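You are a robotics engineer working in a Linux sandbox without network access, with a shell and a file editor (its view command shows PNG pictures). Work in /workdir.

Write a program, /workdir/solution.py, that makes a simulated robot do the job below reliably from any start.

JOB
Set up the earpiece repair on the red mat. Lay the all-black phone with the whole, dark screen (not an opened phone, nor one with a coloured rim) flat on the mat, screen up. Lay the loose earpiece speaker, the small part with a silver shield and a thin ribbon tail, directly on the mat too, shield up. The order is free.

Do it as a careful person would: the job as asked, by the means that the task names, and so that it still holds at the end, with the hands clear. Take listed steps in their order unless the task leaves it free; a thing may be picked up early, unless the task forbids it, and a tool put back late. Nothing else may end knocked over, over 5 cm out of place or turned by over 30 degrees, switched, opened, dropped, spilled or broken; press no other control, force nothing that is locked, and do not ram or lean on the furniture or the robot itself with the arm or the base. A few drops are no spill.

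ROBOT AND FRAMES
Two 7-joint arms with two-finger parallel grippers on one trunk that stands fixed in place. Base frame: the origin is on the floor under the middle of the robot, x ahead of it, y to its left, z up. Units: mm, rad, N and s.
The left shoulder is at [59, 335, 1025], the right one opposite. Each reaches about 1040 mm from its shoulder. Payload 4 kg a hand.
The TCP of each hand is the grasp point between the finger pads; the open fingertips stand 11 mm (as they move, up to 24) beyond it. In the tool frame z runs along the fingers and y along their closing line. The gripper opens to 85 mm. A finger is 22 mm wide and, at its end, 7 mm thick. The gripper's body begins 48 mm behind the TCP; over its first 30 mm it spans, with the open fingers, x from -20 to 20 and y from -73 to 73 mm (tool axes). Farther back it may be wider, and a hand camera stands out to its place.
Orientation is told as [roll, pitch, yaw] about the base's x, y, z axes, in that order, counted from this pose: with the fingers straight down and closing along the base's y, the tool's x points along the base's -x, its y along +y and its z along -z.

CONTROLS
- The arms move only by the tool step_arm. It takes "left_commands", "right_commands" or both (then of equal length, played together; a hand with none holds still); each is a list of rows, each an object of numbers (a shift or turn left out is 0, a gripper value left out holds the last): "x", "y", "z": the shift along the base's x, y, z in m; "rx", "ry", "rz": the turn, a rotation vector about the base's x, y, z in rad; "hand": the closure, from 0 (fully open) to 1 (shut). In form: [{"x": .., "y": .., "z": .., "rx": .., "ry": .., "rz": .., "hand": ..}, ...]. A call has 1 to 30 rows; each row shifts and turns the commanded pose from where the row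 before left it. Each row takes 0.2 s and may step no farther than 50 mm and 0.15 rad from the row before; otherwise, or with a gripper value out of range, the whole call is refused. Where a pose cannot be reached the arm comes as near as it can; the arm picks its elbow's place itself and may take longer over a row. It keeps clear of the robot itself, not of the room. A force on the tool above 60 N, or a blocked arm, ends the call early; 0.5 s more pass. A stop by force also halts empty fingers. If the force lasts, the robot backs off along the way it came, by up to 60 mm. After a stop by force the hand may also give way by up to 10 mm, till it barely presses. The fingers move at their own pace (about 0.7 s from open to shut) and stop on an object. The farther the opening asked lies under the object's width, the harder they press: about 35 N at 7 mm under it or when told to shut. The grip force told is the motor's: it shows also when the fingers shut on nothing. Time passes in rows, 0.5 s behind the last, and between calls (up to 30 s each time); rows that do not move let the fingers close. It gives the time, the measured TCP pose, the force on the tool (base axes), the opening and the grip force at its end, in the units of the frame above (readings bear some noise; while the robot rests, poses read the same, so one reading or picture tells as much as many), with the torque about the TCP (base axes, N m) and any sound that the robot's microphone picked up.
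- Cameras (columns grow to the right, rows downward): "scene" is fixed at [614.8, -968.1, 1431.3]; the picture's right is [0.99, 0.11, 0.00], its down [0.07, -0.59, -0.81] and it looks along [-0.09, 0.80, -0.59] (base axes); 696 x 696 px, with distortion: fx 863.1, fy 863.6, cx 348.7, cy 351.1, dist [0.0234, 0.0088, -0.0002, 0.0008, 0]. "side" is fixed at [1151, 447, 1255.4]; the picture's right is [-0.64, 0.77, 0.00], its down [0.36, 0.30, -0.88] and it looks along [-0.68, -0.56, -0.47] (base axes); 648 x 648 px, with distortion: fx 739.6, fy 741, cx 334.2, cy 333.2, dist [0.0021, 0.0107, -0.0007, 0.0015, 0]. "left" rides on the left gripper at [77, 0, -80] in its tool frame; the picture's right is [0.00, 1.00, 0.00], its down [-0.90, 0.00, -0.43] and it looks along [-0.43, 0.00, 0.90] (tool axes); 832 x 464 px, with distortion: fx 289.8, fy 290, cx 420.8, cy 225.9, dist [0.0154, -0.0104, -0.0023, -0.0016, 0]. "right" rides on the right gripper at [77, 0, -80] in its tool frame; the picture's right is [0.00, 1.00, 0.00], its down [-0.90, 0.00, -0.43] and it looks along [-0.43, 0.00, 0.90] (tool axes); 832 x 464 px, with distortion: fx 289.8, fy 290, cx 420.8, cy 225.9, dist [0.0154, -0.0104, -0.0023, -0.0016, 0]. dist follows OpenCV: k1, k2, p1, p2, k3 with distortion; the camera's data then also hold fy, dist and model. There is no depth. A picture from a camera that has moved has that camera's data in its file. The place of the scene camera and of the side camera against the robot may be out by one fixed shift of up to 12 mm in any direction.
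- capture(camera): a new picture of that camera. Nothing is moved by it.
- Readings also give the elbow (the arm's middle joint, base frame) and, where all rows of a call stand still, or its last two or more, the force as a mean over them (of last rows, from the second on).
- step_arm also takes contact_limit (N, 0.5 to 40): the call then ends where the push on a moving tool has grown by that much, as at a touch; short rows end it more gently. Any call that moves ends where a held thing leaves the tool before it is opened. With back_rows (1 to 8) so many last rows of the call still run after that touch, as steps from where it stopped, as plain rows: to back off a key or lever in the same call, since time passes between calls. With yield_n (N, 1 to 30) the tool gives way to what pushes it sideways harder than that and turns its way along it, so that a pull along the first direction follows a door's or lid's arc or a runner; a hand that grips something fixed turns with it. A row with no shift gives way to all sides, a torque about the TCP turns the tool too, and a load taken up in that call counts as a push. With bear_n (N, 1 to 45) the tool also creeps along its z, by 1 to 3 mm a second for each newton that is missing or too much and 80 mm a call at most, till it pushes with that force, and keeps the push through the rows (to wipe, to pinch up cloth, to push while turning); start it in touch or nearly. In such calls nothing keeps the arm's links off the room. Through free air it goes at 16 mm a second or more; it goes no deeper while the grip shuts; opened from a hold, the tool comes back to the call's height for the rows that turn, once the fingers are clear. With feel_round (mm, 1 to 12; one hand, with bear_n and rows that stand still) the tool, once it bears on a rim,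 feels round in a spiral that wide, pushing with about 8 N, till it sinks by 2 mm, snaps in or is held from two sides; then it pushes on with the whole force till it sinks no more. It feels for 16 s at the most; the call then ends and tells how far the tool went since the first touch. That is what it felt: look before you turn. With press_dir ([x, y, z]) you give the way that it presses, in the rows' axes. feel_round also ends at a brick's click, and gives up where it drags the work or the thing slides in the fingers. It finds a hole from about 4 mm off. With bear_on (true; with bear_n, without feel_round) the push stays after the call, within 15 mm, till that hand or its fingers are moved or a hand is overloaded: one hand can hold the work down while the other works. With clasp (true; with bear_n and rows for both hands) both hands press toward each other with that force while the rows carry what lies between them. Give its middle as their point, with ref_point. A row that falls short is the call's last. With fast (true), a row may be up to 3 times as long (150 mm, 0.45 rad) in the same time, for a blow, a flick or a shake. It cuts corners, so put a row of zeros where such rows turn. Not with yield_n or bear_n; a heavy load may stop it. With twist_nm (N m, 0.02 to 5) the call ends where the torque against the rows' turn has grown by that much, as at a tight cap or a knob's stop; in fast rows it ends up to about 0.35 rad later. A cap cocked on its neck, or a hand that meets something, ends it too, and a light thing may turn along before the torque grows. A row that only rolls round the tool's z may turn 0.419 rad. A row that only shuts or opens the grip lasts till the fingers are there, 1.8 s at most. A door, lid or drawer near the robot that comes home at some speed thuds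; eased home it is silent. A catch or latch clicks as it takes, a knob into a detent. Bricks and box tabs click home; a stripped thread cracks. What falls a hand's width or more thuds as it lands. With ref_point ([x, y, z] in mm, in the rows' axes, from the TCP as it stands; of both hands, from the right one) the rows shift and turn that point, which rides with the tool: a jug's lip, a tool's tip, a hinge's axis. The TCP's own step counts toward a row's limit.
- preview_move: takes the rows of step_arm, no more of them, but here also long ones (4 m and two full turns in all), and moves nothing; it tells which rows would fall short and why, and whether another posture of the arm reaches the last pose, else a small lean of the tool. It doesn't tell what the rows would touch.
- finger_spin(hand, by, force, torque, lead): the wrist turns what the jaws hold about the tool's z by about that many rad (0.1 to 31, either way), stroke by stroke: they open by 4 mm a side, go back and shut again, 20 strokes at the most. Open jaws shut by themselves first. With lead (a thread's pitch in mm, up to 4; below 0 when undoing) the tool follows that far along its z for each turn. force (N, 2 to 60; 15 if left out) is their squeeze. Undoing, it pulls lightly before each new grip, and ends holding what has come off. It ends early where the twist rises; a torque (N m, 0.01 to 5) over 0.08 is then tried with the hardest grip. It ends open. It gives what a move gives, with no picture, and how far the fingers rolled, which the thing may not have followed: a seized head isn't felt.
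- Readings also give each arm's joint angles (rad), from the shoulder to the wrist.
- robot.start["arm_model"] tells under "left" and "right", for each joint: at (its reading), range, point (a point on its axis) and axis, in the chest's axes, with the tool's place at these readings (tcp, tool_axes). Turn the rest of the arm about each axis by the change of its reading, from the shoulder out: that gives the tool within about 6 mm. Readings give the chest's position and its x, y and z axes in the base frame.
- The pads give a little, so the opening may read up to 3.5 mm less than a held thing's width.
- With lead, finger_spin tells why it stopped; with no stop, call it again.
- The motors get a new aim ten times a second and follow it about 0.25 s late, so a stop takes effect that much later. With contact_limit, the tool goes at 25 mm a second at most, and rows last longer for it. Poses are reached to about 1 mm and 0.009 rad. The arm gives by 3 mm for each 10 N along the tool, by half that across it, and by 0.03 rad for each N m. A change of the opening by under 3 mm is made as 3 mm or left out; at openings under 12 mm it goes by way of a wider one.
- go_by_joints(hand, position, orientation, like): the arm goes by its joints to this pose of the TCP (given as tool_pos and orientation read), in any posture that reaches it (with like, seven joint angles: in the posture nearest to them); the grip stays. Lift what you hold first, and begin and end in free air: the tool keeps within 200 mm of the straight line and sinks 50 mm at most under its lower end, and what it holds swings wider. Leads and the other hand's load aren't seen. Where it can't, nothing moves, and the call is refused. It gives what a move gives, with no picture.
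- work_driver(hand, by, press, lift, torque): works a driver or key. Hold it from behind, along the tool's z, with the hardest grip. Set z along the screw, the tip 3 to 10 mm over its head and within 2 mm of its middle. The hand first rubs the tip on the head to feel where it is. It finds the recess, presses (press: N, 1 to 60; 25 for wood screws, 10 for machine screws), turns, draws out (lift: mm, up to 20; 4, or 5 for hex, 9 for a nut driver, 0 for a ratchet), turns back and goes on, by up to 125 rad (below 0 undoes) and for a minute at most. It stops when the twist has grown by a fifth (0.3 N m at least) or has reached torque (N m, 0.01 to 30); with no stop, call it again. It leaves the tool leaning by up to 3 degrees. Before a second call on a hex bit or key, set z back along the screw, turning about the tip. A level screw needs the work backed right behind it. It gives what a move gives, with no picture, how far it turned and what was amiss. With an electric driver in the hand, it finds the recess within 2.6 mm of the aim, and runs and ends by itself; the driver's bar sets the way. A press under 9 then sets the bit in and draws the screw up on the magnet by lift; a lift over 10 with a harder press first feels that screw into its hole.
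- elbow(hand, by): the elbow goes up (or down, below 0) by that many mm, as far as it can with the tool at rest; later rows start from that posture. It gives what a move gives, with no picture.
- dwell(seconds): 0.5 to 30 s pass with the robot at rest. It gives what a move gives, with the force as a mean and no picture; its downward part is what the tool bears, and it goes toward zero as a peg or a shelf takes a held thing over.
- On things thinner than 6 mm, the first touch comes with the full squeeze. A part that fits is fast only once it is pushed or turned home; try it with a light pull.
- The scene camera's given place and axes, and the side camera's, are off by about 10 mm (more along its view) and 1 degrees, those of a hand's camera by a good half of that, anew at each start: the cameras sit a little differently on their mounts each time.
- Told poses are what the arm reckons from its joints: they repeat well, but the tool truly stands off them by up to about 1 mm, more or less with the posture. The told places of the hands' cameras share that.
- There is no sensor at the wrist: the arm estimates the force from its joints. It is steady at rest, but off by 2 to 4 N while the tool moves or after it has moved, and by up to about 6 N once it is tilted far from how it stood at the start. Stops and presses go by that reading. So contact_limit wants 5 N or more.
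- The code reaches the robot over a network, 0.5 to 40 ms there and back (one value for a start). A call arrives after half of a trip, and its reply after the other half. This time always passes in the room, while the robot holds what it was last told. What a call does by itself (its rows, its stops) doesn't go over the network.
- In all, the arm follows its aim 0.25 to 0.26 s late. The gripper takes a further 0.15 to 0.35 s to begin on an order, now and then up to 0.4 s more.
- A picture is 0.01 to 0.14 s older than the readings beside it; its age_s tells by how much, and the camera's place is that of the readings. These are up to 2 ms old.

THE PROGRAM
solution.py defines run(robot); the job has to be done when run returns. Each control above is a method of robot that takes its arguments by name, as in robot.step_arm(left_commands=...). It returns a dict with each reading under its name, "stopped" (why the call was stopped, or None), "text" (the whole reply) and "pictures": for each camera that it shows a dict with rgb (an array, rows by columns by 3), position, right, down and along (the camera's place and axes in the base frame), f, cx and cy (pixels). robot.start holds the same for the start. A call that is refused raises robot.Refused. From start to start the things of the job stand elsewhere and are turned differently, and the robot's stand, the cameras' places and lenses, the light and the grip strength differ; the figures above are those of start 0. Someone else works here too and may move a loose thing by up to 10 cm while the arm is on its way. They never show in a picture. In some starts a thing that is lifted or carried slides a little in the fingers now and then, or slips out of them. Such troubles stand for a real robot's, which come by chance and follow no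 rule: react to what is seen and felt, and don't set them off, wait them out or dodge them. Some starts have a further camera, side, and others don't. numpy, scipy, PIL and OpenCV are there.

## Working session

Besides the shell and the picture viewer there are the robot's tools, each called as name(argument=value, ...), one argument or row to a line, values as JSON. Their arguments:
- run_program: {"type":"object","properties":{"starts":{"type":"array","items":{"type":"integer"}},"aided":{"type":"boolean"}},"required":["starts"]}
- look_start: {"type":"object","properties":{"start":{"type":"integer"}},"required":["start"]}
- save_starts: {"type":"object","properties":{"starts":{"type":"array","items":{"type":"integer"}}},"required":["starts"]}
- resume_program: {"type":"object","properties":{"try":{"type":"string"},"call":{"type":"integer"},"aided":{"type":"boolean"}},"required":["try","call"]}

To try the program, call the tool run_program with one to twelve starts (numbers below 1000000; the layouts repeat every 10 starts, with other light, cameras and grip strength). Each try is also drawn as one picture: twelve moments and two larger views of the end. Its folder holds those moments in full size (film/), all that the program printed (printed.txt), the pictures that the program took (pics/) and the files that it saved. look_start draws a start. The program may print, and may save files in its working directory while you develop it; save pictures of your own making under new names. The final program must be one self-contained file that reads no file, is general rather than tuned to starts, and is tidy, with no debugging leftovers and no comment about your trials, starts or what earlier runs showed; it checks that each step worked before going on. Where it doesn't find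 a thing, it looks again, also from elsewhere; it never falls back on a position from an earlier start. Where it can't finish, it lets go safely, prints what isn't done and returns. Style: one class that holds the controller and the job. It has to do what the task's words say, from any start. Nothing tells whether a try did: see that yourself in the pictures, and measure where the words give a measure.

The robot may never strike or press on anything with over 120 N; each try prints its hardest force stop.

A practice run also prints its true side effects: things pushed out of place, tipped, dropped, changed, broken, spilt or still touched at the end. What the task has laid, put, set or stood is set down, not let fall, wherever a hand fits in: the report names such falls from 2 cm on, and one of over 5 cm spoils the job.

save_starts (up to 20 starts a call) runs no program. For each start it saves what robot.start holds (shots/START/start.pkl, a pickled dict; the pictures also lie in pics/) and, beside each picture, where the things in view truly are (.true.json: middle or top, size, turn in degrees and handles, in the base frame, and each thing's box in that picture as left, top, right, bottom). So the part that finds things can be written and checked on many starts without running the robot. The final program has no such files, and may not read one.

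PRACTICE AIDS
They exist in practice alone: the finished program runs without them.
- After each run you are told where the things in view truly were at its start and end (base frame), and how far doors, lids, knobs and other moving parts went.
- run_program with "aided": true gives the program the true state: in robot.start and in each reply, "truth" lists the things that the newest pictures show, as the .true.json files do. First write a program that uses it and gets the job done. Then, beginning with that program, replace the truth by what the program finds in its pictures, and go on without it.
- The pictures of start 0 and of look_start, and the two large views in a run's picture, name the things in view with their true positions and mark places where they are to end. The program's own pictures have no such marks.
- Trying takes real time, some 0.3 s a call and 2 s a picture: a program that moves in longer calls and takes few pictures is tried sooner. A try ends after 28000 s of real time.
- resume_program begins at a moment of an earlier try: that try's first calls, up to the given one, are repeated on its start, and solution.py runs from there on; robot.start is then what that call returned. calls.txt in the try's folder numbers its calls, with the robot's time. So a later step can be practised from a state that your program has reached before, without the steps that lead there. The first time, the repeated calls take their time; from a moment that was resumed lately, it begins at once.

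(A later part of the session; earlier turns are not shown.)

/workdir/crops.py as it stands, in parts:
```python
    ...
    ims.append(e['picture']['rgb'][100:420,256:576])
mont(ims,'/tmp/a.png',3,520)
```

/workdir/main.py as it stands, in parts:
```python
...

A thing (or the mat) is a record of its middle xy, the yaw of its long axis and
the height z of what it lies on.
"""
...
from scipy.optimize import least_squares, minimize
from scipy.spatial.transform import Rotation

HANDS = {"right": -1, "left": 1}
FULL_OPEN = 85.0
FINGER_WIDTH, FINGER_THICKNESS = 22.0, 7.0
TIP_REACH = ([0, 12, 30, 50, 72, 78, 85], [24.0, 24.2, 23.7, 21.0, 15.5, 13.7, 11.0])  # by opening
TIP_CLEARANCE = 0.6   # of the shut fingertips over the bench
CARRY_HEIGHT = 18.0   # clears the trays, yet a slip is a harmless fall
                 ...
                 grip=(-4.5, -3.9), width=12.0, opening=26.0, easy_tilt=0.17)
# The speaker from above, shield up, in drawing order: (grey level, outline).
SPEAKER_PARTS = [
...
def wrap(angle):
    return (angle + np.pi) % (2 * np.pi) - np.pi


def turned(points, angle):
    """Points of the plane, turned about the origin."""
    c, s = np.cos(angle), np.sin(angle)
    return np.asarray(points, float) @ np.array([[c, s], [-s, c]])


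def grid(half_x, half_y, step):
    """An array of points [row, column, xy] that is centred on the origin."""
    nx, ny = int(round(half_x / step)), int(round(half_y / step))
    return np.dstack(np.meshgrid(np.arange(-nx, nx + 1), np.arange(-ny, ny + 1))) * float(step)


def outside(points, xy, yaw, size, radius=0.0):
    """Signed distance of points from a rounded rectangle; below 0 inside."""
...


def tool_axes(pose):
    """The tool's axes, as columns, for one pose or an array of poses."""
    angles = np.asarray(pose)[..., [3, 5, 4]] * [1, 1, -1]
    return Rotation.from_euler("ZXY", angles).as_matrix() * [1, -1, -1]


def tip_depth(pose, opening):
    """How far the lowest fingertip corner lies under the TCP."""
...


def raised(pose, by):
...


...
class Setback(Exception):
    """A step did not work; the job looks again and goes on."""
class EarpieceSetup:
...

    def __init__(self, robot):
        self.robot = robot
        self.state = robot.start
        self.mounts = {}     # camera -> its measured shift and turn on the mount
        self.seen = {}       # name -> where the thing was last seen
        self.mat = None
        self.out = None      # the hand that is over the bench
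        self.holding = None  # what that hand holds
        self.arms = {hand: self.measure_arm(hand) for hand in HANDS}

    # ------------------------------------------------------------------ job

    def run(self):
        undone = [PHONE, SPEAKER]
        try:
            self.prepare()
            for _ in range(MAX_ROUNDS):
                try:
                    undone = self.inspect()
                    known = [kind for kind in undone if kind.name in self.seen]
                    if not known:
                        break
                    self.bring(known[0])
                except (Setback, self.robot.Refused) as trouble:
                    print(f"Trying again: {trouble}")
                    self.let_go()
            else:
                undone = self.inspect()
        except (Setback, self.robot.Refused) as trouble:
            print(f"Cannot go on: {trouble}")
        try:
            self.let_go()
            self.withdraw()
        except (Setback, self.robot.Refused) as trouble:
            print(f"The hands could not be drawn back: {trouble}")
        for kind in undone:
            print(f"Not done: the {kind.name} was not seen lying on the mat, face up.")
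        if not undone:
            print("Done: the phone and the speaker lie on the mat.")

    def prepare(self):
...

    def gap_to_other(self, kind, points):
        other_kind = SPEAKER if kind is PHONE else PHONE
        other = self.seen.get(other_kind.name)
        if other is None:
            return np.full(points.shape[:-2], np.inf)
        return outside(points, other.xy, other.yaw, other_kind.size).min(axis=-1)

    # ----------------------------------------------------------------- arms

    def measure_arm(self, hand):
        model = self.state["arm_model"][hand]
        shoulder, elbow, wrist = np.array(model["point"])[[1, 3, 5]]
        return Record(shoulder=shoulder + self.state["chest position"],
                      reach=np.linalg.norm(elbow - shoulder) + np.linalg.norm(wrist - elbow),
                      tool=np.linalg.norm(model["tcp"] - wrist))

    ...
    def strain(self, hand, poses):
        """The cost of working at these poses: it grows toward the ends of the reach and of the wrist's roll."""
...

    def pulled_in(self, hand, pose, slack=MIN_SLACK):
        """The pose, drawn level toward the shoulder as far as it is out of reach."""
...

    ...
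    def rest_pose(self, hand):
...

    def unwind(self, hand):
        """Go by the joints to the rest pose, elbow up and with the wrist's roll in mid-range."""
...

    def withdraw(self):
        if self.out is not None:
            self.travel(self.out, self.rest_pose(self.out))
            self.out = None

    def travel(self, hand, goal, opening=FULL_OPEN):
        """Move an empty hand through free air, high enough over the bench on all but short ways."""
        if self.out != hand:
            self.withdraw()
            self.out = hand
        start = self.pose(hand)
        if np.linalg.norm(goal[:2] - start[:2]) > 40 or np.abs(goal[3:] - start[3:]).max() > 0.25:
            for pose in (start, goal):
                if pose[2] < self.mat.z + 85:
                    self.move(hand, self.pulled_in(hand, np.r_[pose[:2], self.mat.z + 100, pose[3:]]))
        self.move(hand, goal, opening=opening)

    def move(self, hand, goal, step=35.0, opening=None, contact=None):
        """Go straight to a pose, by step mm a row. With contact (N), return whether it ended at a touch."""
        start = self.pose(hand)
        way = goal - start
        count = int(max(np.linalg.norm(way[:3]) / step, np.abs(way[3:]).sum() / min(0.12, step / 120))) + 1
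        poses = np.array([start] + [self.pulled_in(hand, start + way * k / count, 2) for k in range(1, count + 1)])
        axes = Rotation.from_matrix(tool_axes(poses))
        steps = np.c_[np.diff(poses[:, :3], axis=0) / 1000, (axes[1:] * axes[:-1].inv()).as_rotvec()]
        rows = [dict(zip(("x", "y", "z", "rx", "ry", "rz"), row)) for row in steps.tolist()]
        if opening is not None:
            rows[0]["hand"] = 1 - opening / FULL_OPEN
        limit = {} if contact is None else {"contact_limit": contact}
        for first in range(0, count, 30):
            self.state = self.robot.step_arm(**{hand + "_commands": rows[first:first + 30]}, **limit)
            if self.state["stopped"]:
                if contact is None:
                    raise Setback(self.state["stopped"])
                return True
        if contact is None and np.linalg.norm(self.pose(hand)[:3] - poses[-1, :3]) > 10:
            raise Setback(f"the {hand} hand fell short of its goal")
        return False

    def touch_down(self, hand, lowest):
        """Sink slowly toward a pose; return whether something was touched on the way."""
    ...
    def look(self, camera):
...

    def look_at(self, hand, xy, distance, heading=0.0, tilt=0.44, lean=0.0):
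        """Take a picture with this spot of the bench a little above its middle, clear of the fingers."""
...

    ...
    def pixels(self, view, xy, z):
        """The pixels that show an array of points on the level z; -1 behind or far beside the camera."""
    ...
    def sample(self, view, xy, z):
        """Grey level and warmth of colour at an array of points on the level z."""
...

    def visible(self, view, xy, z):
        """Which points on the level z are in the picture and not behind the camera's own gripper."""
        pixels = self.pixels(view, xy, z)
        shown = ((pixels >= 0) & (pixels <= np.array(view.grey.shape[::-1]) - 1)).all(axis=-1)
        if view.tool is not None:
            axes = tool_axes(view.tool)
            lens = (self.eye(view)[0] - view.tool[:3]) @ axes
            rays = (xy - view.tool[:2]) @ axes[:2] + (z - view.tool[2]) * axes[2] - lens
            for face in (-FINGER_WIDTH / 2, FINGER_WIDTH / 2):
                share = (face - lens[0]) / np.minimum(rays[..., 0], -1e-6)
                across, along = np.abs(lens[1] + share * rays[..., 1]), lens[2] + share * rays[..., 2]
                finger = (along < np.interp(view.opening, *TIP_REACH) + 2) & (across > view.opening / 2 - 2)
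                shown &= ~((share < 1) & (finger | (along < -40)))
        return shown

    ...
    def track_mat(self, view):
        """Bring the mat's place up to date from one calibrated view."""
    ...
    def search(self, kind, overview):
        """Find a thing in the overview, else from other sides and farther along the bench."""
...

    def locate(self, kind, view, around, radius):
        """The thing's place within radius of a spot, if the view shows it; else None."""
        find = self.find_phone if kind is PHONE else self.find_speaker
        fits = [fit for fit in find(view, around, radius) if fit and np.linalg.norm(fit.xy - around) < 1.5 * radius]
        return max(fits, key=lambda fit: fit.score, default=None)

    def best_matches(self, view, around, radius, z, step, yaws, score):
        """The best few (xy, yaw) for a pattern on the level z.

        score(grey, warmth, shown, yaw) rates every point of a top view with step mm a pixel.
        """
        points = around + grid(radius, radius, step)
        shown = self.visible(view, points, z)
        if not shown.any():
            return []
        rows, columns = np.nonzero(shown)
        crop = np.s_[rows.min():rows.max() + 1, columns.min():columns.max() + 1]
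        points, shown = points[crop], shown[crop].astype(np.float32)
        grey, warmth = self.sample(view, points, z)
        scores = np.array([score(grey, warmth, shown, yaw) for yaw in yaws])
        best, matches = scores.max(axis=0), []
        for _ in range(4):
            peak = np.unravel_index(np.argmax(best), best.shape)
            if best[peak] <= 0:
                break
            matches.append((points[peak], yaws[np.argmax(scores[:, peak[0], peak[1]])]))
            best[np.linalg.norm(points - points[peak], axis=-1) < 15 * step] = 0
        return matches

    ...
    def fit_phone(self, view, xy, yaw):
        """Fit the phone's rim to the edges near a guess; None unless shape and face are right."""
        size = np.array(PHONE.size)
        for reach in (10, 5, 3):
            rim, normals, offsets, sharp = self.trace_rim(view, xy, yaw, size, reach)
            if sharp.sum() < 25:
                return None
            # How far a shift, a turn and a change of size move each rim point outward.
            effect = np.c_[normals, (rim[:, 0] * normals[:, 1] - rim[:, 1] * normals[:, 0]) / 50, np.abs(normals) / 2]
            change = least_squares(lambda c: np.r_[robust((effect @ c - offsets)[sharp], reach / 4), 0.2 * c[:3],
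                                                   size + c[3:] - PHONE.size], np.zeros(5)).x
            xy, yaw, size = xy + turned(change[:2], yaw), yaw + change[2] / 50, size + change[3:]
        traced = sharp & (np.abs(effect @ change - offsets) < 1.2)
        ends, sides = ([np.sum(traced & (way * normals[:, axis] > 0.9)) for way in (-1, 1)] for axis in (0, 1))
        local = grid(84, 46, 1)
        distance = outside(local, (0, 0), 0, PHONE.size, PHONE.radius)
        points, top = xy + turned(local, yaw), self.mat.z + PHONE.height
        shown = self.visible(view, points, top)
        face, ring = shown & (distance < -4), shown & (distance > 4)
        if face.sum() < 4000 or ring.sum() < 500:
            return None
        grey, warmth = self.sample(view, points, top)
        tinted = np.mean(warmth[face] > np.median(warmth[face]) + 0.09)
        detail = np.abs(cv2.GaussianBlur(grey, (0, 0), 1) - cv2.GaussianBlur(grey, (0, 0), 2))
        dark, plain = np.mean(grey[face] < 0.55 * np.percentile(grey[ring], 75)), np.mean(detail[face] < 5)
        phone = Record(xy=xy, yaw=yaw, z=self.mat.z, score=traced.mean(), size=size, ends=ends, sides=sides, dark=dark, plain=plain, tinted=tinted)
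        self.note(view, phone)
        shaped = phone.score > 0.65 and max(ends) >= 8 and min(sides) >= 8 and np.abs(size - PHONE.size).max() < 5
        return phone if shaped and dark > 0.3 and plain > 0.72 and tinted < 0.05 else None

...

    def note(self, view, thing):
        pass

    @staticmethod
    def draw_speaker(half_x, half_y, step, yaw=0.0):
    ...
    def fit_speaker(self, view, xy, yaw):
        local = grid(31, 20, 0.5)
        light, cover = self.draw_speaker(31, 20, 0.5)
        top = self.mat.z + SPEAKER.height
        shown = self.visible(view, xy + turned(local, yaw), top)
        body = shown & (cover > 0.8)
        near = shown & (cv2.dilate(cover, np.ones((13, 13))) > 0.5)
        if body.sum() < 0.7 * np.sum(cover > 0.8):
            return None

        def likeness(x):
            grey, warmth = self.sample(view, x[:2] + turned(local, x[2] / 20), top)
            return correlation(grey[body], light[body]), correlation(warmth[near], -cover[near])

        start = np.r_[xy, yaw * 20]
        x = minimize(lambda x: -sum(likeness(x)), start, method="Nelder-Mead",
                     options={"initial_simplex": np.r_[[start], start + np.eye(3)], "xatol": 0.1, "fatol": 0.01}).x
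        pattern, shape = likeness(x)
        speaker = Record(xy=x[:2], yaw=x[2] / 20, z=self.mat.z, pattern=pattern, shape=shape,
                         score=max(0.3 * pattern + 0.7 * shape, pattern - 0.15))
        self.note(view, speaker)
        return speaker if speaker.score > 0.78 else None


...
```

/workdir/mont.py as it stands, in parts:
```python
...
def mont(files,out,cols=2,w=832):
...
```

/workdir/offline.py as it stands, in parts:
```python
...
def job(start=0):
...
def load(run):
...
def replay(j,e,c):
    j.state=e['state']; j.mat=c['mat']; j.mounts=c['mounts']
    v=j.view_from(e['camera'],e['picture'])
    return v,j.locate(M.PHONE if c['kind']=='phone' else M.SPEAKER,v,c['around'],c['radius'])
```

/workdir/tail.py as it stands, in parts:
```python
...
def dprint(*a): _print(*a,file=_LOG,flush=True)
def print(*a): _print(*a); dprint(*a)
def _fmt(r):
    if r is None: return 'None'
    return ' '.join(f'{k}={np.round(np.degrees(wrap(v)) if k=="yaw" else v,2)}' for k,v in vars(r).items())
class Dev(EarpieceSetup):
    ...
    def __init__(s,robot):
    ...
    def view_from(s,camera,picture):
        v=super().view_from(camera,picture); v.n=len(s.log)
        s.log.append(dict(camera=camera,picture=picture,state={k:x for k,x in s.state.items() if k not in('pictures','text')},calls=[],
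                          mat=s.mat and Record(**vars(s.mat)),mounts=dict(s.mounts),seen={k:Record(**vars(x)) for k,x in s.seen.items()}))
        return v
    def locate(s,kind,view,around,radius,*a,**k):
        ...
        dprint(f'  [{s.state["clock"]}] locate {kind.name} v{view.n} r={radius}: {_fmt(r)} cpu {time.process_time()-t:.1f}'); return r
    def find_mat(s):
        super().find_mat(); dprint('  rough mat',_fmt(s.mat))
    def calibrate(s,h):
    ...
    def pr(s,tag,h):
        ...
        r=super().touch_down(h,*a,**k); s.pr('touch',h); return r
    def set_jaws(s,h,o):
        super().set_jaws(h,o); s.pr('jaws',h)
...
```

```bash
cd /workdir && cp main.py main_v1.py && cat > edit1.py <<'EOF'
import re
s=open('main.py').read()
def between(a,b,new):
    global s
    i=s.index(a); j=s.index(b,i)
    s=s[:i]+new+s[j:]
def rep(a,b):
    global s
    assert s.count(a)==1,(a,s.count(a))
    s=s.replace(a,b)

rep("from scipy.spatial.transform import Rotation\n","from scipy.spatial import cKDTree\nfrom scipy.spatial.transform import Rotation\n")
between('TIP_CLEARANCE =','# The speaker from above','''TILTS = np.radians(np.arange(14, 33, 3))  # tilted pads meet a thin thing with a corner, and don't ride up on it
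LEANS = np.radians(np.arange(-25, 25.1, 0.5))
CARRY_HEIGHT = 18.0  # clears the trays, yet a slip is a harmless fall
TOUCH_FORCE, BUMP_FORCE = 6.0, 15.0
MIN_SLACK = 6.0      # reach that is always kept in reserve
MAX_ROUNDS = 24
GRIP_ATTEMPTS = 3    # then the thing is slid to another spot

MAT = Record(size=(249.0, 194.0), height=2.0)
# In the thing's own axes: blocks are (middle, size) boxes that cover it, grips are where the jaws may close on it.
# The phone's middle is clear of its buttons.
PHONE = Record(name="phone", size=(147.0, 72.0), height=8.0, radius=10.0, blocks=[((0, 0), (147, 72))],
               grips=[(0.0, 0.0)], width=72.0, opening=FULL_OPEN, max_lean=0.045, slide_force=15.0)
SPEAKER = Record(name="speaker", height=4.0, blocks=[((-7, -6), (39, 18)), ((19, 6.5), (14, 17))],
                 grips=[(-9.0, -3.8), (-15.0, -3.8), (-3.0, -3.8)], width=12.0, opening=22.0, max_lean=0.06,
                 slide_force=6.0)
''')

rep('''def tool_axes(pose):''','''def outside_thing(points, thing):
    """Signed distance of points from a thing."""
    return np.min([outside(points, thing.xy + turned(middle, thing.yaw), thing.yaw, size)
                   for middle, size in thing.kind.blocks], axis=0)


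def footprint(kind):
    """Points all over a thing, in its own axes."""
    patches = [middle + np.dstack(np.meshgrid(*(np.linspace(-side / 2, side / 2, side // 12 + 2) for side in size)))
               for middle, size in kind.blocks]
    return np.concatenate([patch.reshape(-1, 2) for patch in patches])


def crowding(gaps, wanted):
    """A cost that grows as gaps fall under the wanted one."""
    return (np.maximum(wanted - gaps, 0) / wanted * 2) ** 2


def tool_axes(pose):''')

between('    def __init__(self, robot):','    # ----------------------------------------------------------------- arms','''    def __init__(self, robot):
        self.robot = robot
        self.state = robot.start
        self.arms = {hand: self.measure_arm(hand) for hand in HANDS}
        self.mounts = {}     # camera -> its measured shift and turn on the mount
        self.mat = None
        self.front = None    # the bench reaches at least to this x
        self.seen = {}       # name -> the thing as it was last seen
        self.attempts = {}   # name -> grips tried since the thing was last lifted or slid
        self.out = None      # the hand that is over the bench
        self.holding = None  # the kind of thing that its jaws were shut on

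    # ------------------------------------------------------------------ job

    def run(self):
        undone = [PHONE, SPEAKER]
        if self.succeeds(self.prepare, tries=2):
            undone = self.work()
        if not self.succeeds(self.withdraw, tries=3):
            print("Not done: the hands could not be drawn back.")
        for kind in undone:
            print(f"Not done: the {kind.name} was not seen lying on the mat, face up.")
        if not undone:
            print("Done: the phone and the speaker lie on the mat.")

    def succeeds(self, step, *arguments, tries=1):
        for _ in range(tries):
            try:
                step(*arguments)
                return True
            except (Setback, self.robot.Refused) as trouble:
                print(f"Setback: {trouble}")
        return False

    def prepare(self):
        """Find the mat, turn both hands into their working posture and calibrate their cameras."""
        self.withdraw()
        self.find_mat()
        for hand in HANDS:
            self.unwind(hand)
        for hand in reversed(HANDS):
            self.calibrate(hand)
        self.front = self.mat.xy[0] - min(self.mat.size) / 2

    def work(self):
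        """Look and act by turns, till all that can be found lies on the mat; return the things that do not."""
        undone = [PHONE, SPEAKER]
        for rounds_left in reversed(range(MAX_ROUNDS)):
            if self.succeeds(self.inspect):
                undone = [kind for kind in (PHONE, SPEAKER) if not self.is_laid(kind)]
                found = [kind for kind in undone if kind.name in self.seen]
                if not found or not rounds_left:
                    break
                self.succeeds(self.bring, found[0])
        return undone

    def inspect(self):
        """With empty hands, look for the mat and both things afresh."""
        self.let_go()
        overview = self.look_at(self.out or "right", self.mat.xy, 310)
        self.track_mat(overview)
        for kind in (PHONE, SPEAKER):
            self.search(kind, overview)

    def is_laid(self, kind):
        thing = self.seen.get(kind.name)
        if thing is None:
            return False
        area = thing.xy + turned(footprint(kind), thing.yaw)
        return self.mat_margin(area) > 5 and (kind is PHONE or self.gap_to_other(kind, area) > 0)

    def bring(self, kind):
        """Take a thing by its sides and set it down on the mat; where it can't be taken, slide it clear."""
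        hand, plan = self.line_up(kind)
        if plan.place is None:
            self.slide(hand, kind, plan.pose)
            self.attempts.pop(kind.name, None)
            return
        self.attempts[kind.name] = self.attempts.get(kind.name, 0) + 1
        self.straddle(hand, kind, plan.pose)
        if self.attempts[kind.name] == 1:  # glare can hide a thing from this close, so it may not bar every attempt
            self.check_between_fingers(hand, kind)
        self.pick_up(hand, kind)
        self.attempts.pop(kind.name)
        self.carry(hand, plan.place)
        self.let_go()

    def line_up(self, kind):
        """Come down over the thing, looking, until it is seen to lie still; return the hand and its plan."""
        hand, plan = self.plan(kind)
        for height in (70, 30, 30, 30, 30, 30):
            before = self.seen[kind.name]
            self.travel(hand, self.pulled_in(hand, raised(plan.pose, height)))
            thing = self.locate(kind, self.look(hand), before.xy, 130)
            if thing is None:
                raise Setback(f"the {kind.name} is not where it was")
            self.seen[kind.name] = thing
            same_hand, (hand, plan) = hand, self.plan(kind, hand)
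            if height <= 30 and hand == same_hand and self.same_place(thing, before):
                return hand, plan
        raise Setback(f"the {kind.name} does not lie still")

    @staticmethod
    def same_place(thing, before):
        return np.linalg.norm(thing.xy - before.xy) < 5 and abs(np.sin(thing.yaw - before.yaw)) < 0.12

    def feel_for(self, hand, pose, opening):
        """Lower the fingertips onto what lies at a pose; return how high that is over the bench, or None."""
        self.travel(hand, self.pulled_in(hand, raised(pose, 20)), opening)
        if not self.touch_down(hand, raised(pose, self.mat.z - 4 - (pose[2] - tip_depth(pose, opening)))):
            return None
        touch = self.pose(hand)
        return touch[2] - tip_depth(touch, opening) - self.mat.z

    def straddle(self, hand, kind, grip):
        """Stand the open fingers beside the thing, so high that they just reach the ground as they shut."""
        ground = self.feel_for(hand, grip, kind.opening)
        if ground is not None and ground > MAT.height + 2.5:
            raise Setback(f"something beside the {kind.name} is in a finger's way")
        self.move(hand, raised(grip, ground or 0), step=3)

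    def check_between_fingers(self, hand, kind):
        before = self.seen[kind.name]
        thing = self.locate(kind, self.look(hand), before.xy, 15)
        if thing is None or not self.same_place(thing, before):
            raise Setback(f"the {kind.name} is not seen squarely between the fingers")

    def pick_up(self, hand, kind):
        self.holding = kind
        self.set_jaws(hand, kind.width - 8)
        self.check_hold(hand)
        self.move(hand, raised(self.pose(hand), CARRY_HEIGHT), step=5)
        self.check_hold(hand)

    def carry(self, hand, place):
        """Carry the held thing level, low over the bench, to above its place on the mat."""
        self.move(hand, np.r_[place[:2], self.pose(hand)[2], place[3:]], step=12)
        self.check_hold(hand)

    def check_hold(self, hand):
        width = self.state[hand + "_width"]
        if abs(width - self.holding.width) > 4:
            raise Setback(f"the jaws, {width:.0f} mm apart, do not hold the {self.holding.name}")

    def let_go(self):
        """Set down whatever is held, open the jaws and lift the hand clear."""
        hand, kind = self.out, self.holding
        if hand is None:
            return
        if kind is not None:
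            pose, width = self.pose(hand), self.state[hand + "_width"]
            self.seen[kind.name].xy = pose[:2]
            if width > kind.width - 6:
                lowest = np.r_[pose[:2], self.mat.z + tip_depth(pose, width) - 6, pose[3:]]
                if not self.touch_down(hand, lowest):
                    print(f"No support was felt under the {kind.name}.")
            self.set_jaws(hand, np.clip(width + 10, kind.opening, FULL_OPEN))
            self.holding = None
        pose = self.pose(hand)
        if pose[2] < self.mat.z + 70:
            self.move(hand, raised(pose, 18), step=5)
            self.move(hand, self.pulled_in(hand, np.r_[pose[:2], self.mat.z + 90, pose[3:]]), step=20)

    def slide(self, hand, kind, press):
        """Lay the shut fingertips on the thing and draw it to where there is room and reach for a grip."""
        shift = self.best_shift(hand, self.seen[kind.name])
        top = self.feel_for(hand, press, 0)
        if top is None or not kind.height / 3 < top < kind.height + MAT.height + 2.5:
            raise Setback(f"the top of the {kind.name} was not felt")
        self.play(hand, self.pose(hand) + np.r_[shift, 0, 0, 0, 0], step=3, bear_n=kind.slide_force)
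        self.seen[kind.name].xy = self.pose(hand)[:2]

    # ------------------------------------------------------------- planning

    def plan(self, kind, in_use=None):
        """The better hand with its poses to grip and to place; without a place, the pose to slide the thing from."""
        planners = [self.grip_plans] * (self.attempts.get(kind.name, 0) < GRIP_ATTEMPTS) + [self.slide_plans]
        for planner in planners:
            plans = [(cost - (hand == in_use), hand, plan)
                     for hand in HANDS for cost, plan in planner(hand, self.seen[kind.name]) if np.isfinite(cost)]
            if plans:
                return min(plans, key=lambda entry: entry[0])[1:]
        raise Setback(f"the {kind.name} is out of reach")

    @staticmethod
    def stances(thing):
        """For each heading along the thing and each tilt: poses, one for each lean, that still lack a position."""
        for heading in wrap(thing.yaw + np.array([0, np.pi])):
            for tilt in TILTS:
                yield tilt, np.c_[np.tile([0, 0, 0, heading, tilt], (len(LEANS), 1)), LEANS]

    def grip_plans(self, hand, thing):
        kind = thing.kind
        grip = kind.grips[self.attempts.get(kind.name, 0) % len(kind.grips)]
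        spots = self.free_spots(thing, grip)
        for tilt, poses in self.stances(thing):
            # The pads meet the thing's sides only from their low corner on, up to the thing's height.
            in_touch = min(FINGER_WIDTH, kind.height / np.tan(tilt))
            pad = [max(in_touch * (1 - tilt) / 2, 3) - FINGER_WIDTH / 2, 0,
                   np.interp(kind.width, *TIP_REACH) - kind.height / 3]
            poses = poses[np.abs(LEANS) <= kind.max_lean]
            poses[:, :2] = thing.xy + turned(grip, thing.yaw) - (tool_axes(poses) @ pad)[:, :2]
            poses[:, 2] = self.mat.z + tip_depth(poses, kind.width)
            costs = self.strain(hand, poses) + (tilt / 0.35) ** 2 + (2 * poses[:, 5] / kind.max_lean) ** 2
            pose = poses[np.argmin(costs)]
            gap = thing.obstacles.query(self.finger_points(pose, kind.opening))[0].min()
            if np.isfinite(costs.min()) and gap > 3:
                cost, place = self.best_place(hand, thing, pose, spots)
                yield costs.min() + crowding(gap, 10) + cost, Record(pose=pose, place=place)

    @staticmethod
    def finger_points(pose, opening):
        """Where the lower ends of the open fingers stand, seen from above."""
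        reach = np.interp(opening, *TIP_REACH)
        points = [(x, side * (opening / 2 + y), z) for x in np.linspace(-0.5, 0.5, 5) * FINGER_WIDTH
                  for side in (-1, 1) for y in (0, FINGER_THICKNESS) for z in (reach, reach - 14)]
        return pose[:2] + (points @ tool_axes(pose).T)[:, :2]

    def free_spots(self, thing, grip):
        """For each way of lying square to the mat: the middles where the thing fits, and their costs."""
        kind = thing.kind
        area = footprint(kind)
        fingers = grip + grid(FINGER_WIDTH / 2, kind.opening / 2 + FINGER_THICKNESS, 5).reshape(-1, 2)
        middles = self.mat.xy + turned(grid(90, 60, 7.5).reshape(-1, 2), self.mat.yaw)
        spots = []
        for yaw in self.mat.yaw + np.arange(4) * np.pi / 2:
            margin = self.mat_margin(middles[:, None] + turned(area, yaw))
            gap = self.gap_to_other(kind, middles[:, None] + turned(np.r_[area, fingers], yaw))
            cost = 3 * crowding(margin, 30) + 2 * crowding(gap, 30) + np.linalg.norm(middles - thing.xy, axis=1) / 30
            fits = (margin > 12) & (gap > 5)
            spots.append((yaw, middles[fits], cost[fits]))
        return spots

    def best_place(self, hand, thing, grip, spots):
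        best = (np.inf, None)
        for yaw, middles, costs in spots:
            if len(middles):
                turn = wrap(yaw - thing.yaw)
                poses = np.tile(grip + [0, 0, MAT.height, turn, 0, 0], (len(middles), 1))
                poses[:, :2] = middles + turned(grip[:2] - thing.xy, turn)
                total = costs + self.strain(hand, poses) + 0.3 * turn ** 2
                if total.min() < best[0]:
                    best = (total.min(), poses[np.argmin(total)])
        return best

    def slide_plans(self, hand, thing):
        for tilt, poses in self.stances(thing):
            corners = np.tile([-FINGER_WIDTH / 2, 0, np.interp(0, *TIP_REACH)], (len(poses), 1))
            corners[:, 1] = FINGER_THICKNESS * np.clip(LEANS / 0.1, -1, 1)
            offsets = np.einsum("nij,nj->ni", tool_axes(poses), corners)
            poses[:, :2] = thing.xy + turned(thing.kind.grips[0], thing.yaw) - offsets[:, :2]
            poses[:, 2] = self.mat.z + thing.kind.height + tip_depth(poses, 0)
            costs = self.strain(hand, poses) + (tilt / 0.35) ** 2 + (LEANS / 0.2) ** 2
            yield costs.min(), Record(pose=poses[np.argmin(costs)], place=None)

    def best_shift(self, hand, thing):
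        """The slide that passes obstacles, the mat's rim and the bench's edge, and ends in the open and in reach."""
        def gaps(points):
            return np.min([thing.obstacles.query(points)[0], points[..., 0] - self.front,
                           outside(points, self.mat.xy, self.mat.yaw, self.mat.size)], axis=0)

        shifts = grid(72, 72, 6).reshape(-1, 2)
        lengths = np.linalg.norm(shifts, axis=1)
        area = thing.xy + turned(footprint(thing.kind), thing.yaw)
        on_the_way = sum(crowding(gaps(area + share * shifts[:, None]), 5).mean(axis=1) for share in (0.2, 0.4, 0.7))
        at_the_end = crowding(gaps(area + shifts[:, None]).min(axis=1), 25)
        arm = self.arms[hand]
        spare_reach = arm.reach - np.linalg.norm(thing.xy + shifts - arm.shoulder[:2], axis=1)
        costs = 20 * on_the_way + at_the_end + crowding(spare_reach, 30) / 4 + lengths / 100
        return shifts[np.argmin(np.where((lengths > 15) & (lengths <= 72), costs, np.inf))]

    def mat_margin(self, points):
        return -outside(points, self.mat.xy, self.mat.yaw, self.mat.size).max(axis=-1)

    def gap_to_other(self, kind, points):
        other = self.seen.get(SPEAKER.name if kind is PHONE else PHONE.name)
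        return np.full(points.shape[:-2], np.inf) if other is None else outside_thing(points, other).min(axis=-1)

''')

between('    def withdraw(self):','    def set_jaws','''    def withdraw(self):
        if self.out is not None:
            self.let_go()
            self.travel(self.out, self.rest_pose(self.out))
            self.out = None

    def travel(self, hand, goal, opening=FULL_OPEN):
        """Move an empty hand: high over the bench on all but short ways, and slowly and feeling when near it."""
        if self.out != hand:
            self.withdraw()
            self.out = hand
        start = self.pose(hand)
        if np.linalg.norm(goal[:2] - start[:2]) > 40 or np.abs(goal[3:] - start[3:]).max() > 0.25:
            for pose in (start, goal):
                if pose[2] < self.mat.z + 85:
                    self.move(hand, self.pulled_in(hand, np.r_[pose[:2], self.mat.z + 100, pose[3:]]))
        if goal[2] < self.mat.z + 85:
            self.move(hand, goal, step=5, opening=opening, contact_limit=BUMP_FORCE)
        else:
            self.move(hand, goal, opening=opening)
        if abs(self.state[hand + "_width"] - opening) > 2:
            self.set_jaws(hand, opening)

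    def play(self, hand, goal, step, opening=None, **limits):
        """Play the rows of a straight way to a pose, by step mm a row; return why they were stopped, or None."""
        start = self.pose(hand)
        way = goal - start
        count = int(max(np.linalg.norm(way[:3]) / step, np.abs(way[3:]).sum() / min(0.12, step / 120))) + 1
        poses = np.array([start] + [self.pulled_in(hand, start + way * k / count, 2) for k in range(1, count + 1)])
        axes = Rotation.from_matrix(tool_axes(poses))
        steps = np.c_[np.diff(poses[:, :3], axis=0) / 1000, (axes[1:] * axes[:-1].inv()).as_rotvec()]
        rows = [dict(zip(("x", "y", "z", "rx", "ry", "rz"), row)) for row in steps.tolist()]
        if opening is not None:
            rows[0]["hand"] = 1 - opening / FULL_OPEN
        for first in range(0, count, 30):
            self.state = self.robot.step_arm(**{hand + "_commands": rows[first:first + 30]}, **limits)
            if self.state["stopped"]:
                break
        return self.state["stopped"]

    def move(self, hand, goal, step=35.0, **options):
        """Go straight to a pose, and make sure of having got there."""
        for _ in range(3):
            stopped = self.play(hand, goal, step, **options)
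            if stopped:
                raise Setback(stopped)
            if np.linalg.norm((self.pose(hand) - self.pulled_in(hand, goal, 2))[:3]) < 4:
                return
        raise Setback(f"the {hand} hand fell short of its goal")

    def touch_down(self, hand, lowest):
        """Sink slowly toward a pose; return whether something was touched on the way."""
        return bool(self.play(hand, lowest, step=1.3, contact_limit=TOUCH_FORCE))

''')

rep("for face in (-FINGER_WIDTH / 2, FINGER_WIDTH / 2):","for face in np.linspace(-0.5, 0.5, 5) * FINGER_WIDTH:")
between('    def locate(self, kind','    def best_matches','''    def locate(self, kind, view, around, radius):
        """The thing as it lies within radius of a spot, if the view shows it; else None."""
        find = self.find_phone if kind is PHONE else self.find_speaker
        fits = [fit for fit in find(view, around, radius) if fit and np.linalg.norm(fit.xy - around) < 1.5 * radius]
        thing = max(fits, key=lambda fit: fit.score, default=None)
        if thing is not None:
            thing.obstacles = cKDTree(self.find_obstacles(view, thing))
        return thing

    def find_obstacles(self, view, thing):
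        """Points round a thing where something dark and colourless stands on the bench: a tray's rim, a pad, a tool."""
        points, top = thing.xy + grid(160, 160, 1.5), self.mat.z + thing.kind.height
        grey, warmth = self.sample(view, points, top)
        shown = self.visible(view, points, top) & (points[..., 0] > self.front + 5) & (outside_thing(points, thing) > 4)
        dark = shown & (warmth < 0.07) & (grey < 0.6 * np.median(grey[shown & (warmth >= np.median(warmth[shown]))]))
        return points[cv2.morphologyEx(dark.astype(np.uint8), cv2.MORPH_OPEN, np.ones((2, 2)), anchor=(0, 0)) > 0]

''')
rep("""        phone = Record(xy=xy, yaw=yaw, z=self.mat.z, score=traced.mean(), size=size, ends=ends, sides=sides, dark=dark, plain=plain, tinted=tinted)
        self.note(view, phone)
""","""        phone = Record(kind=PHONE, xy=xy, yaw=yaw, score=traced.mean())
        vars(phone).update(size=size, ends=ends, sides=sides, dark=dark, plain=plain, tinted=tinted); self.note(view, phone)  # DEV
""")
rep("""    def note(self, view, thing):
        pass

""","""    def note(self, view, thing): pass  # DEV
""")
rep("""        speaker = Record(xy=x[:2], yaw=x[2] / 20, z=self.mat.z, pattern=pattern, shape=shape,
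                         score=max(0.3 * pattern + 0.7 * shape, pattern - 0.15))
        self.note(view, speaker)
        return speaker if speaker.score > 0.78 else None
""","""        speaker = Record(kind=SPEAKER, xy=x[:2], yaw=x[2] / 20, score=max(0.3 * pattern + 0.7 * shape, pattern - 0.15))
        vars(speaker).update(pattern=pattern, shape=shape); self.note(view, speaker)  # DEV
        before = self.seen.get(SPEAKER.name)
        expected = before is not None and self.same_place(speaker, before) and np.cos(speaker.yaw - before.yaw) > 0
        return speaker if speaker.score > (0.6 if expected else 0.78) else None
""")
rep("""A thing (or the mat) is a record of its middle xy, the yaw of its long axis and
the height z of what it lies on.""","""A thing is a record of its kind, its middle xy, the yaw of its long axis and the
obstacles round it. The mat's record also holds the height z of the bench.""")
open('main.py','w').write(s)

t=open('tail.py').read()
t=t.replace("for k,v in vars(r).items())","for k,v in vars(r).items() if k not in('kind','obstacles'))")
t=t.replace("    def find_mat(s):","""    def best_shift(s,h,t):
        r=super().best_shift(h,t); dprint('  shift',r); return r
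    def slide(s,h,k,p):
        super().slide(h,k,p); s.pr('slid',h)
    def find_mat(s):""")
t=t.replace("mounts=dict(s.mounts),seen=","front=s.front,mounts=dict(s.mounts),seen=")
open('tail.py','w').write(t)
o=open('offline.py').read()
o=o.replace("for k,v in vars(r).items())","for k,v in vars(r).items() if k not in('kind','obstacles'))")
o=o.replace("j.mounts=c['mounts']\n","j.mounts=c['mounts']; j.front=j.mat.xy[0]-97\n")
open('offline.py','w').write(o)
EOF
python edit1.py && cat > t4.py <<'EOF'
from offline import *
from mont import mont
j=job(); ims=[]
for a in sys.argv[1:]:
    run,n=a.split(':'); e=load(run)[int(n)]; c=e['calls'][-1]
    j.seen={}
    v,r=replay(j,e,c); xy=c['around'] if r is None else r.xy
    pts=xy+M.grid(130,130,0.5); sh=j.visible(v,pts,j.mat.z+4); px=j.pixels(v,pts,j.mat.z+4)
    rgb=np.ascontiguousarray((cv2.remap(v.rgb,px,None,cv2.INTER_LINEAR)*sh[...,None]).astype(np.uint8))
    P=lambda p:tuple(np.round((p-xy+130)*2).astype(int).tolist())
    if r is not None:
        for p in r.obstacles.data: cv2.circle(rgb,P(p),0,(0,255,255),-1)
        j.seen={r.kind.name:r}; h,pl=j.plan(r.kind)
        for p in j.finger_points(pl.pose,r.kind.opening if pl.place is not None else 0): cv2.circle(rgb,P(p),1,(0,255,0),-1)
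        sh=j.best_shift(h,r); cv2.arrowedLine(rgb,P(r.xy),P(r.xy+sh),(255,255,0),1)
        print(a,h,pl.pose[:3],np.degrees(pl.pose[3:]),None if pl.place is None else (pl.place[:3],np.degrees(pl.place[3:])),'shift',sh)
        j.attempts={r.kind.name:3}; h,pl=j.plan(r.kind); j.attempts={}
        print('     slide',h,pl.pose[:3],np.degrees(pl.pose[3:]))
        for p in j.finger_points(pl.pose,0): cv2.circle(rgb,P(p),0,(255,0,255),-1)
    ims.append(np.ascontiguousarray(rgb[::-1]))
mont(ims,'/tmp/a.png',3,521)
EOF
python t4.py 004_start4:21 004_start4:26 004_start0:23 004_start8:60 004_start5:36 004_start4:16 004_start0:16 004_start8:16 004_start4:25
```

```text
004_start4:21 left [781.31 184.93 775.87] [-76.51  14.     0.5 ] (array([783.03,  98.7 , 777.87]), array([-2.2, 14. ,  0.5])) shift [-18.   6.]
     slide left [784.68 179.97 779.85] [-76.51  14.     2.5 ]
004_start4:26 left [797.17 181.73 780.12] [-80.5  14.    5.5] None shift [-30.   6.]
     slide left [797.17 181.73 780.12] [-80.5  14.    5.5]
004_start0:23 left [767.93 247.66 774.54] [13.37 14.    0.  ] (array([762.43,  96.67, 776.54]), array([-2.27, 14.  ,  0.  ])) shift [-12. -12.]
     slide left [773.38 248.95 778.35] [13.37 14.    0.  ]
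004_start8:60 left [616.52 194.09 775.34] [-1.87 14.    0.  ] (array([654.13,  93.9 , 777.34]), array([-2.31, 14.  ,  0.  ])) shift [36.  0.]
     slide left [622.12 193.91 779.14] [-1.87 14.    0.  ]
004_start5:36 left [652.38 171.76 775.74] [ 7.4 14.   0. ] (array([654.18,  93.33, 777.74]), array([-2.14, 14.  ,  0.  ])) shift [12. 12.]
     slide left [657.94 172.49 779.55] [ 7.4 14.   0. ]
004_start4:16 right [ 740.31 -211.92  767.32] [89.77 14.    0.  ] (array([746.1 , -46.41, 769.32]), array([-2.19, 14.  ,  0.  ])) shift [-12. -12.]
     slide right [ 740.33 -206.56  783.57] [89.77 14.    0.  ]
004_start0:16 right [ 739.7  -212.43  766.1 ] [89.62 14.    0.  ] (array([745.79, -45.92, 768.1 ]), array([-2.22, 14.  ,  0.  ])) shift [-12. -12.]
     slide right [ 739.73 -207.07  782.35] [89.62 14.    0.  ]
004_start8:16 right [ 689.73 -209.88  766.9 ] [89.58 14.    0.  ] (array([694.92, -45.71, 768.9 ]), array([-2.35, 14.  ,  0.  ])) shift [-12. -12.]
     slide right [ 689.77 -204.52  783.14] [89.58 14.    0.  ]
004_start4:25 left [797.19 182.08 780.12] [-80.87  14.     5.5 ] None shift [-30.   6.]
     slide left [797.19 182.08 780.12] [-80.87  14.     5.5 ]
```

View /tmp/a.png

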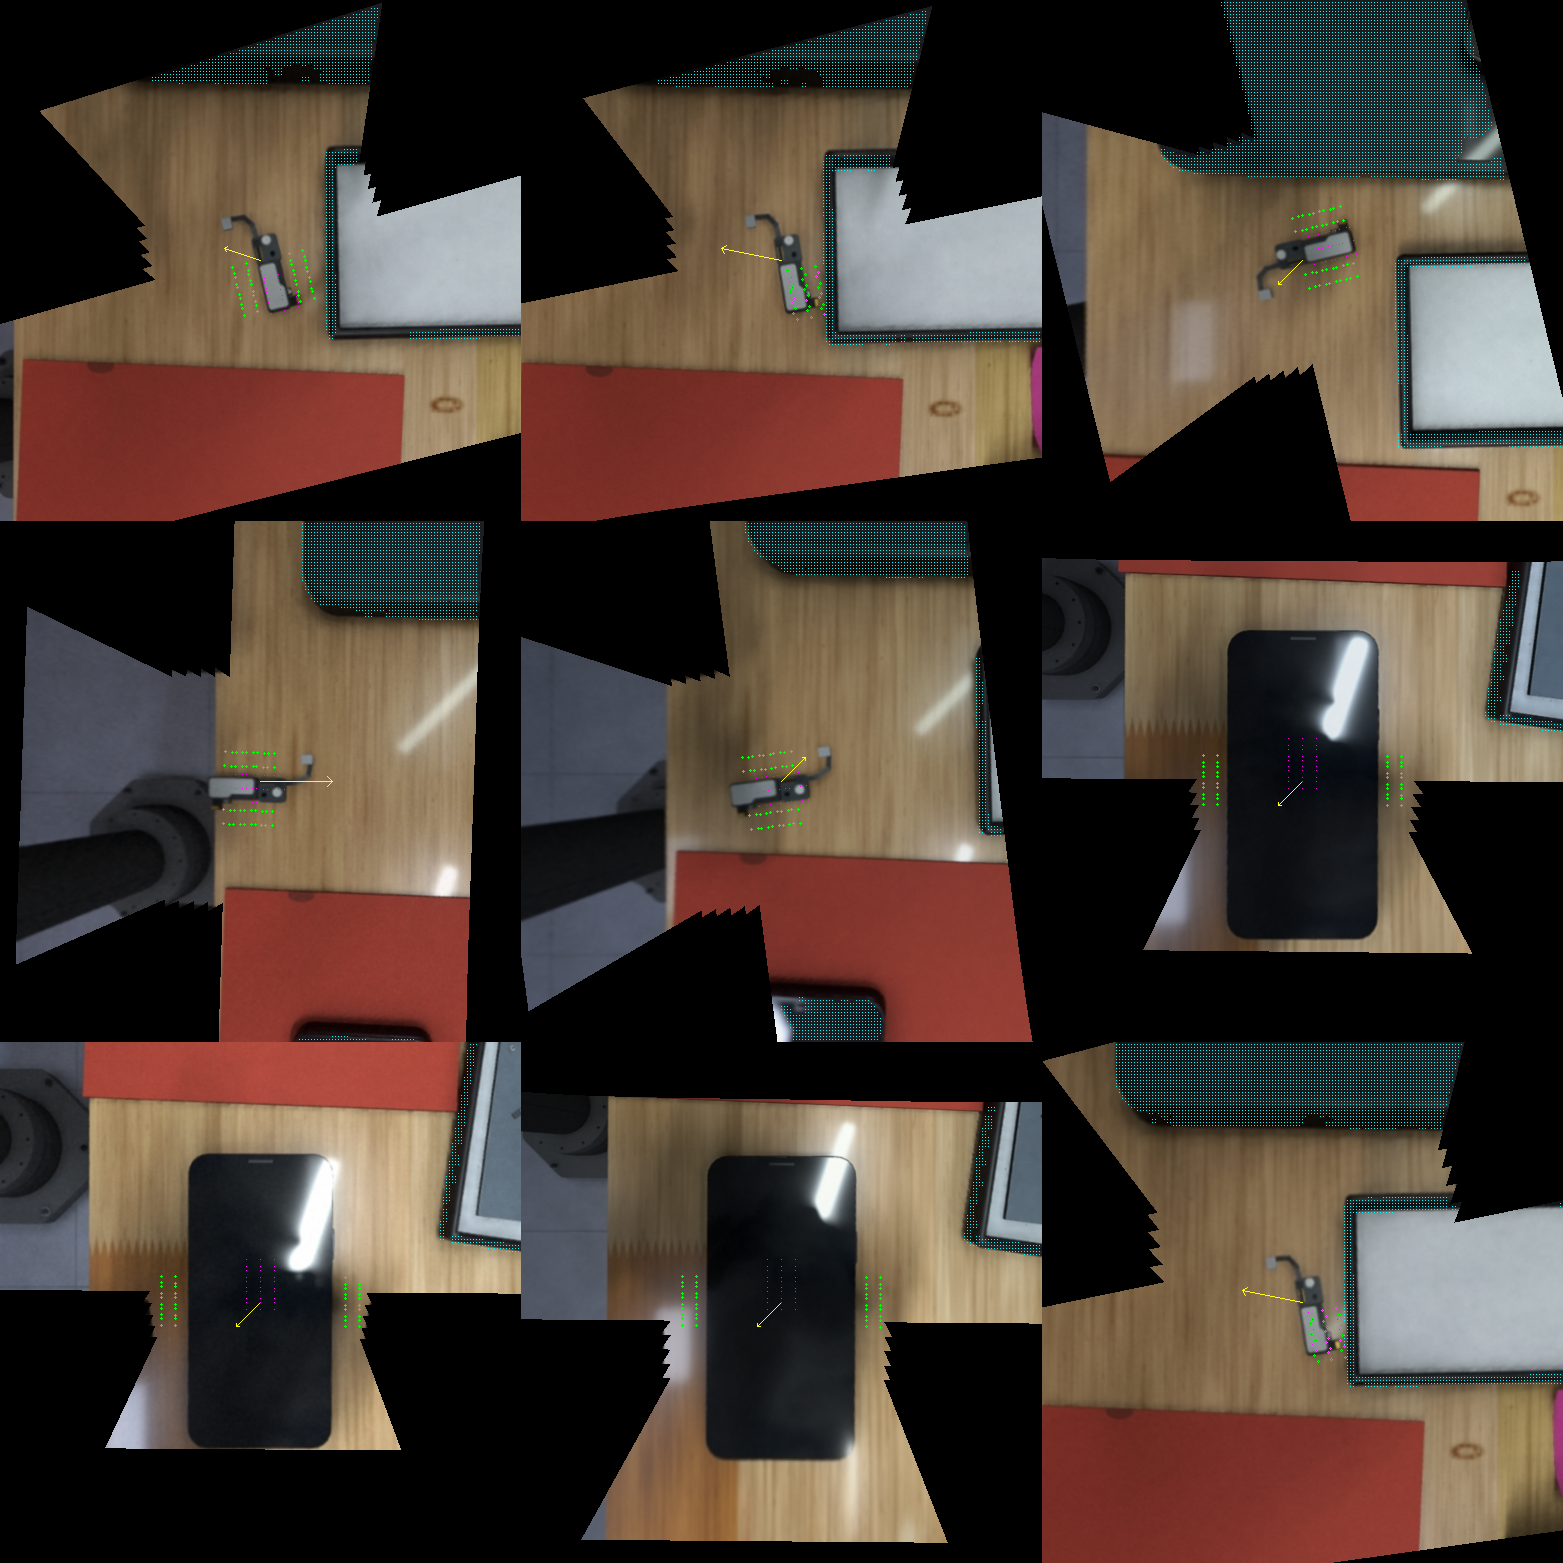

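```bash
cd /workdir && cat > edit2.py <<'EOF'
s=open('main.py').read()
def rep(a,b):
    global s
    assert s.count(a)==1,(a,s.count(a))
    s=s.replace(a,b)
rep("corners[:, 1] = FINGER_THICKNESS * np.clip(LEANS / 0.1, -1, 1)","corners[:, 1] = FINGER_THICKNESS / 2 * np.clip(LEANS / 0.1, -1, 1)")
rep("""            yield costs.min(), Record(pose=poses[np.argmin(costs)], place=None)
""","""            pose = poses[np.argmin(costs)]
            yield costs.min() + crowding(self.finger_gap(thing, pose, 0), 6), Record(pose=pose, place=None)
""")
rep("""            gap = thing.obstacles.query(self.finger_points(pose, kind.opening))[0].min()
""","""            gap = self.finger_gap(thing, pose, kind.opening)
""")
rep('''    def finger_points(pose, opening):
        """Where the lower ends of the open fingers stand, seen from above."""''','''    def finger_gap(thing, pose, opening):
        """How near the fingers' lower ends come to the obstacles round a thing."""''')
rep("""        return pose[:2] + (points @ tool_axes(pose).T)[:, :2]
""","""        return thing.obstacles.query(pose[:2] + (points @ tool_axes(pose).T)[:, :2])[0].min()
""")
rep("grid(160, 160, 1.5)","grid(160, 160, 1.25)")
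rep("np.ones((2, 2)), anchor=(0, 0))","np.ones((3, 3)))")
open('main.py','w').write(s)
EOF
python edit2.py; cat > show.sh <<'EOF'
#!/bin/bash
# show.sh run... : the dev log without the locate lines that succeeded
for r in "$@"; do echo "== $r"; grep -v "locate.*score" $r/dev.txt | grep -v "rough mat\|  cal " | sed -e 's/left hand): //;s/right hand): //;s/eft hand): //;s/the force on the tool changed.*/touch/' -e 's/array//g' | cut -c1-200; done
EOF
chmod +x show.sh; cat main.py tail.py > solution.py; python -c "import ast;ast.parse(open('solution.py').read())"; rm -f dev.txt
```

```text
(no output)
```

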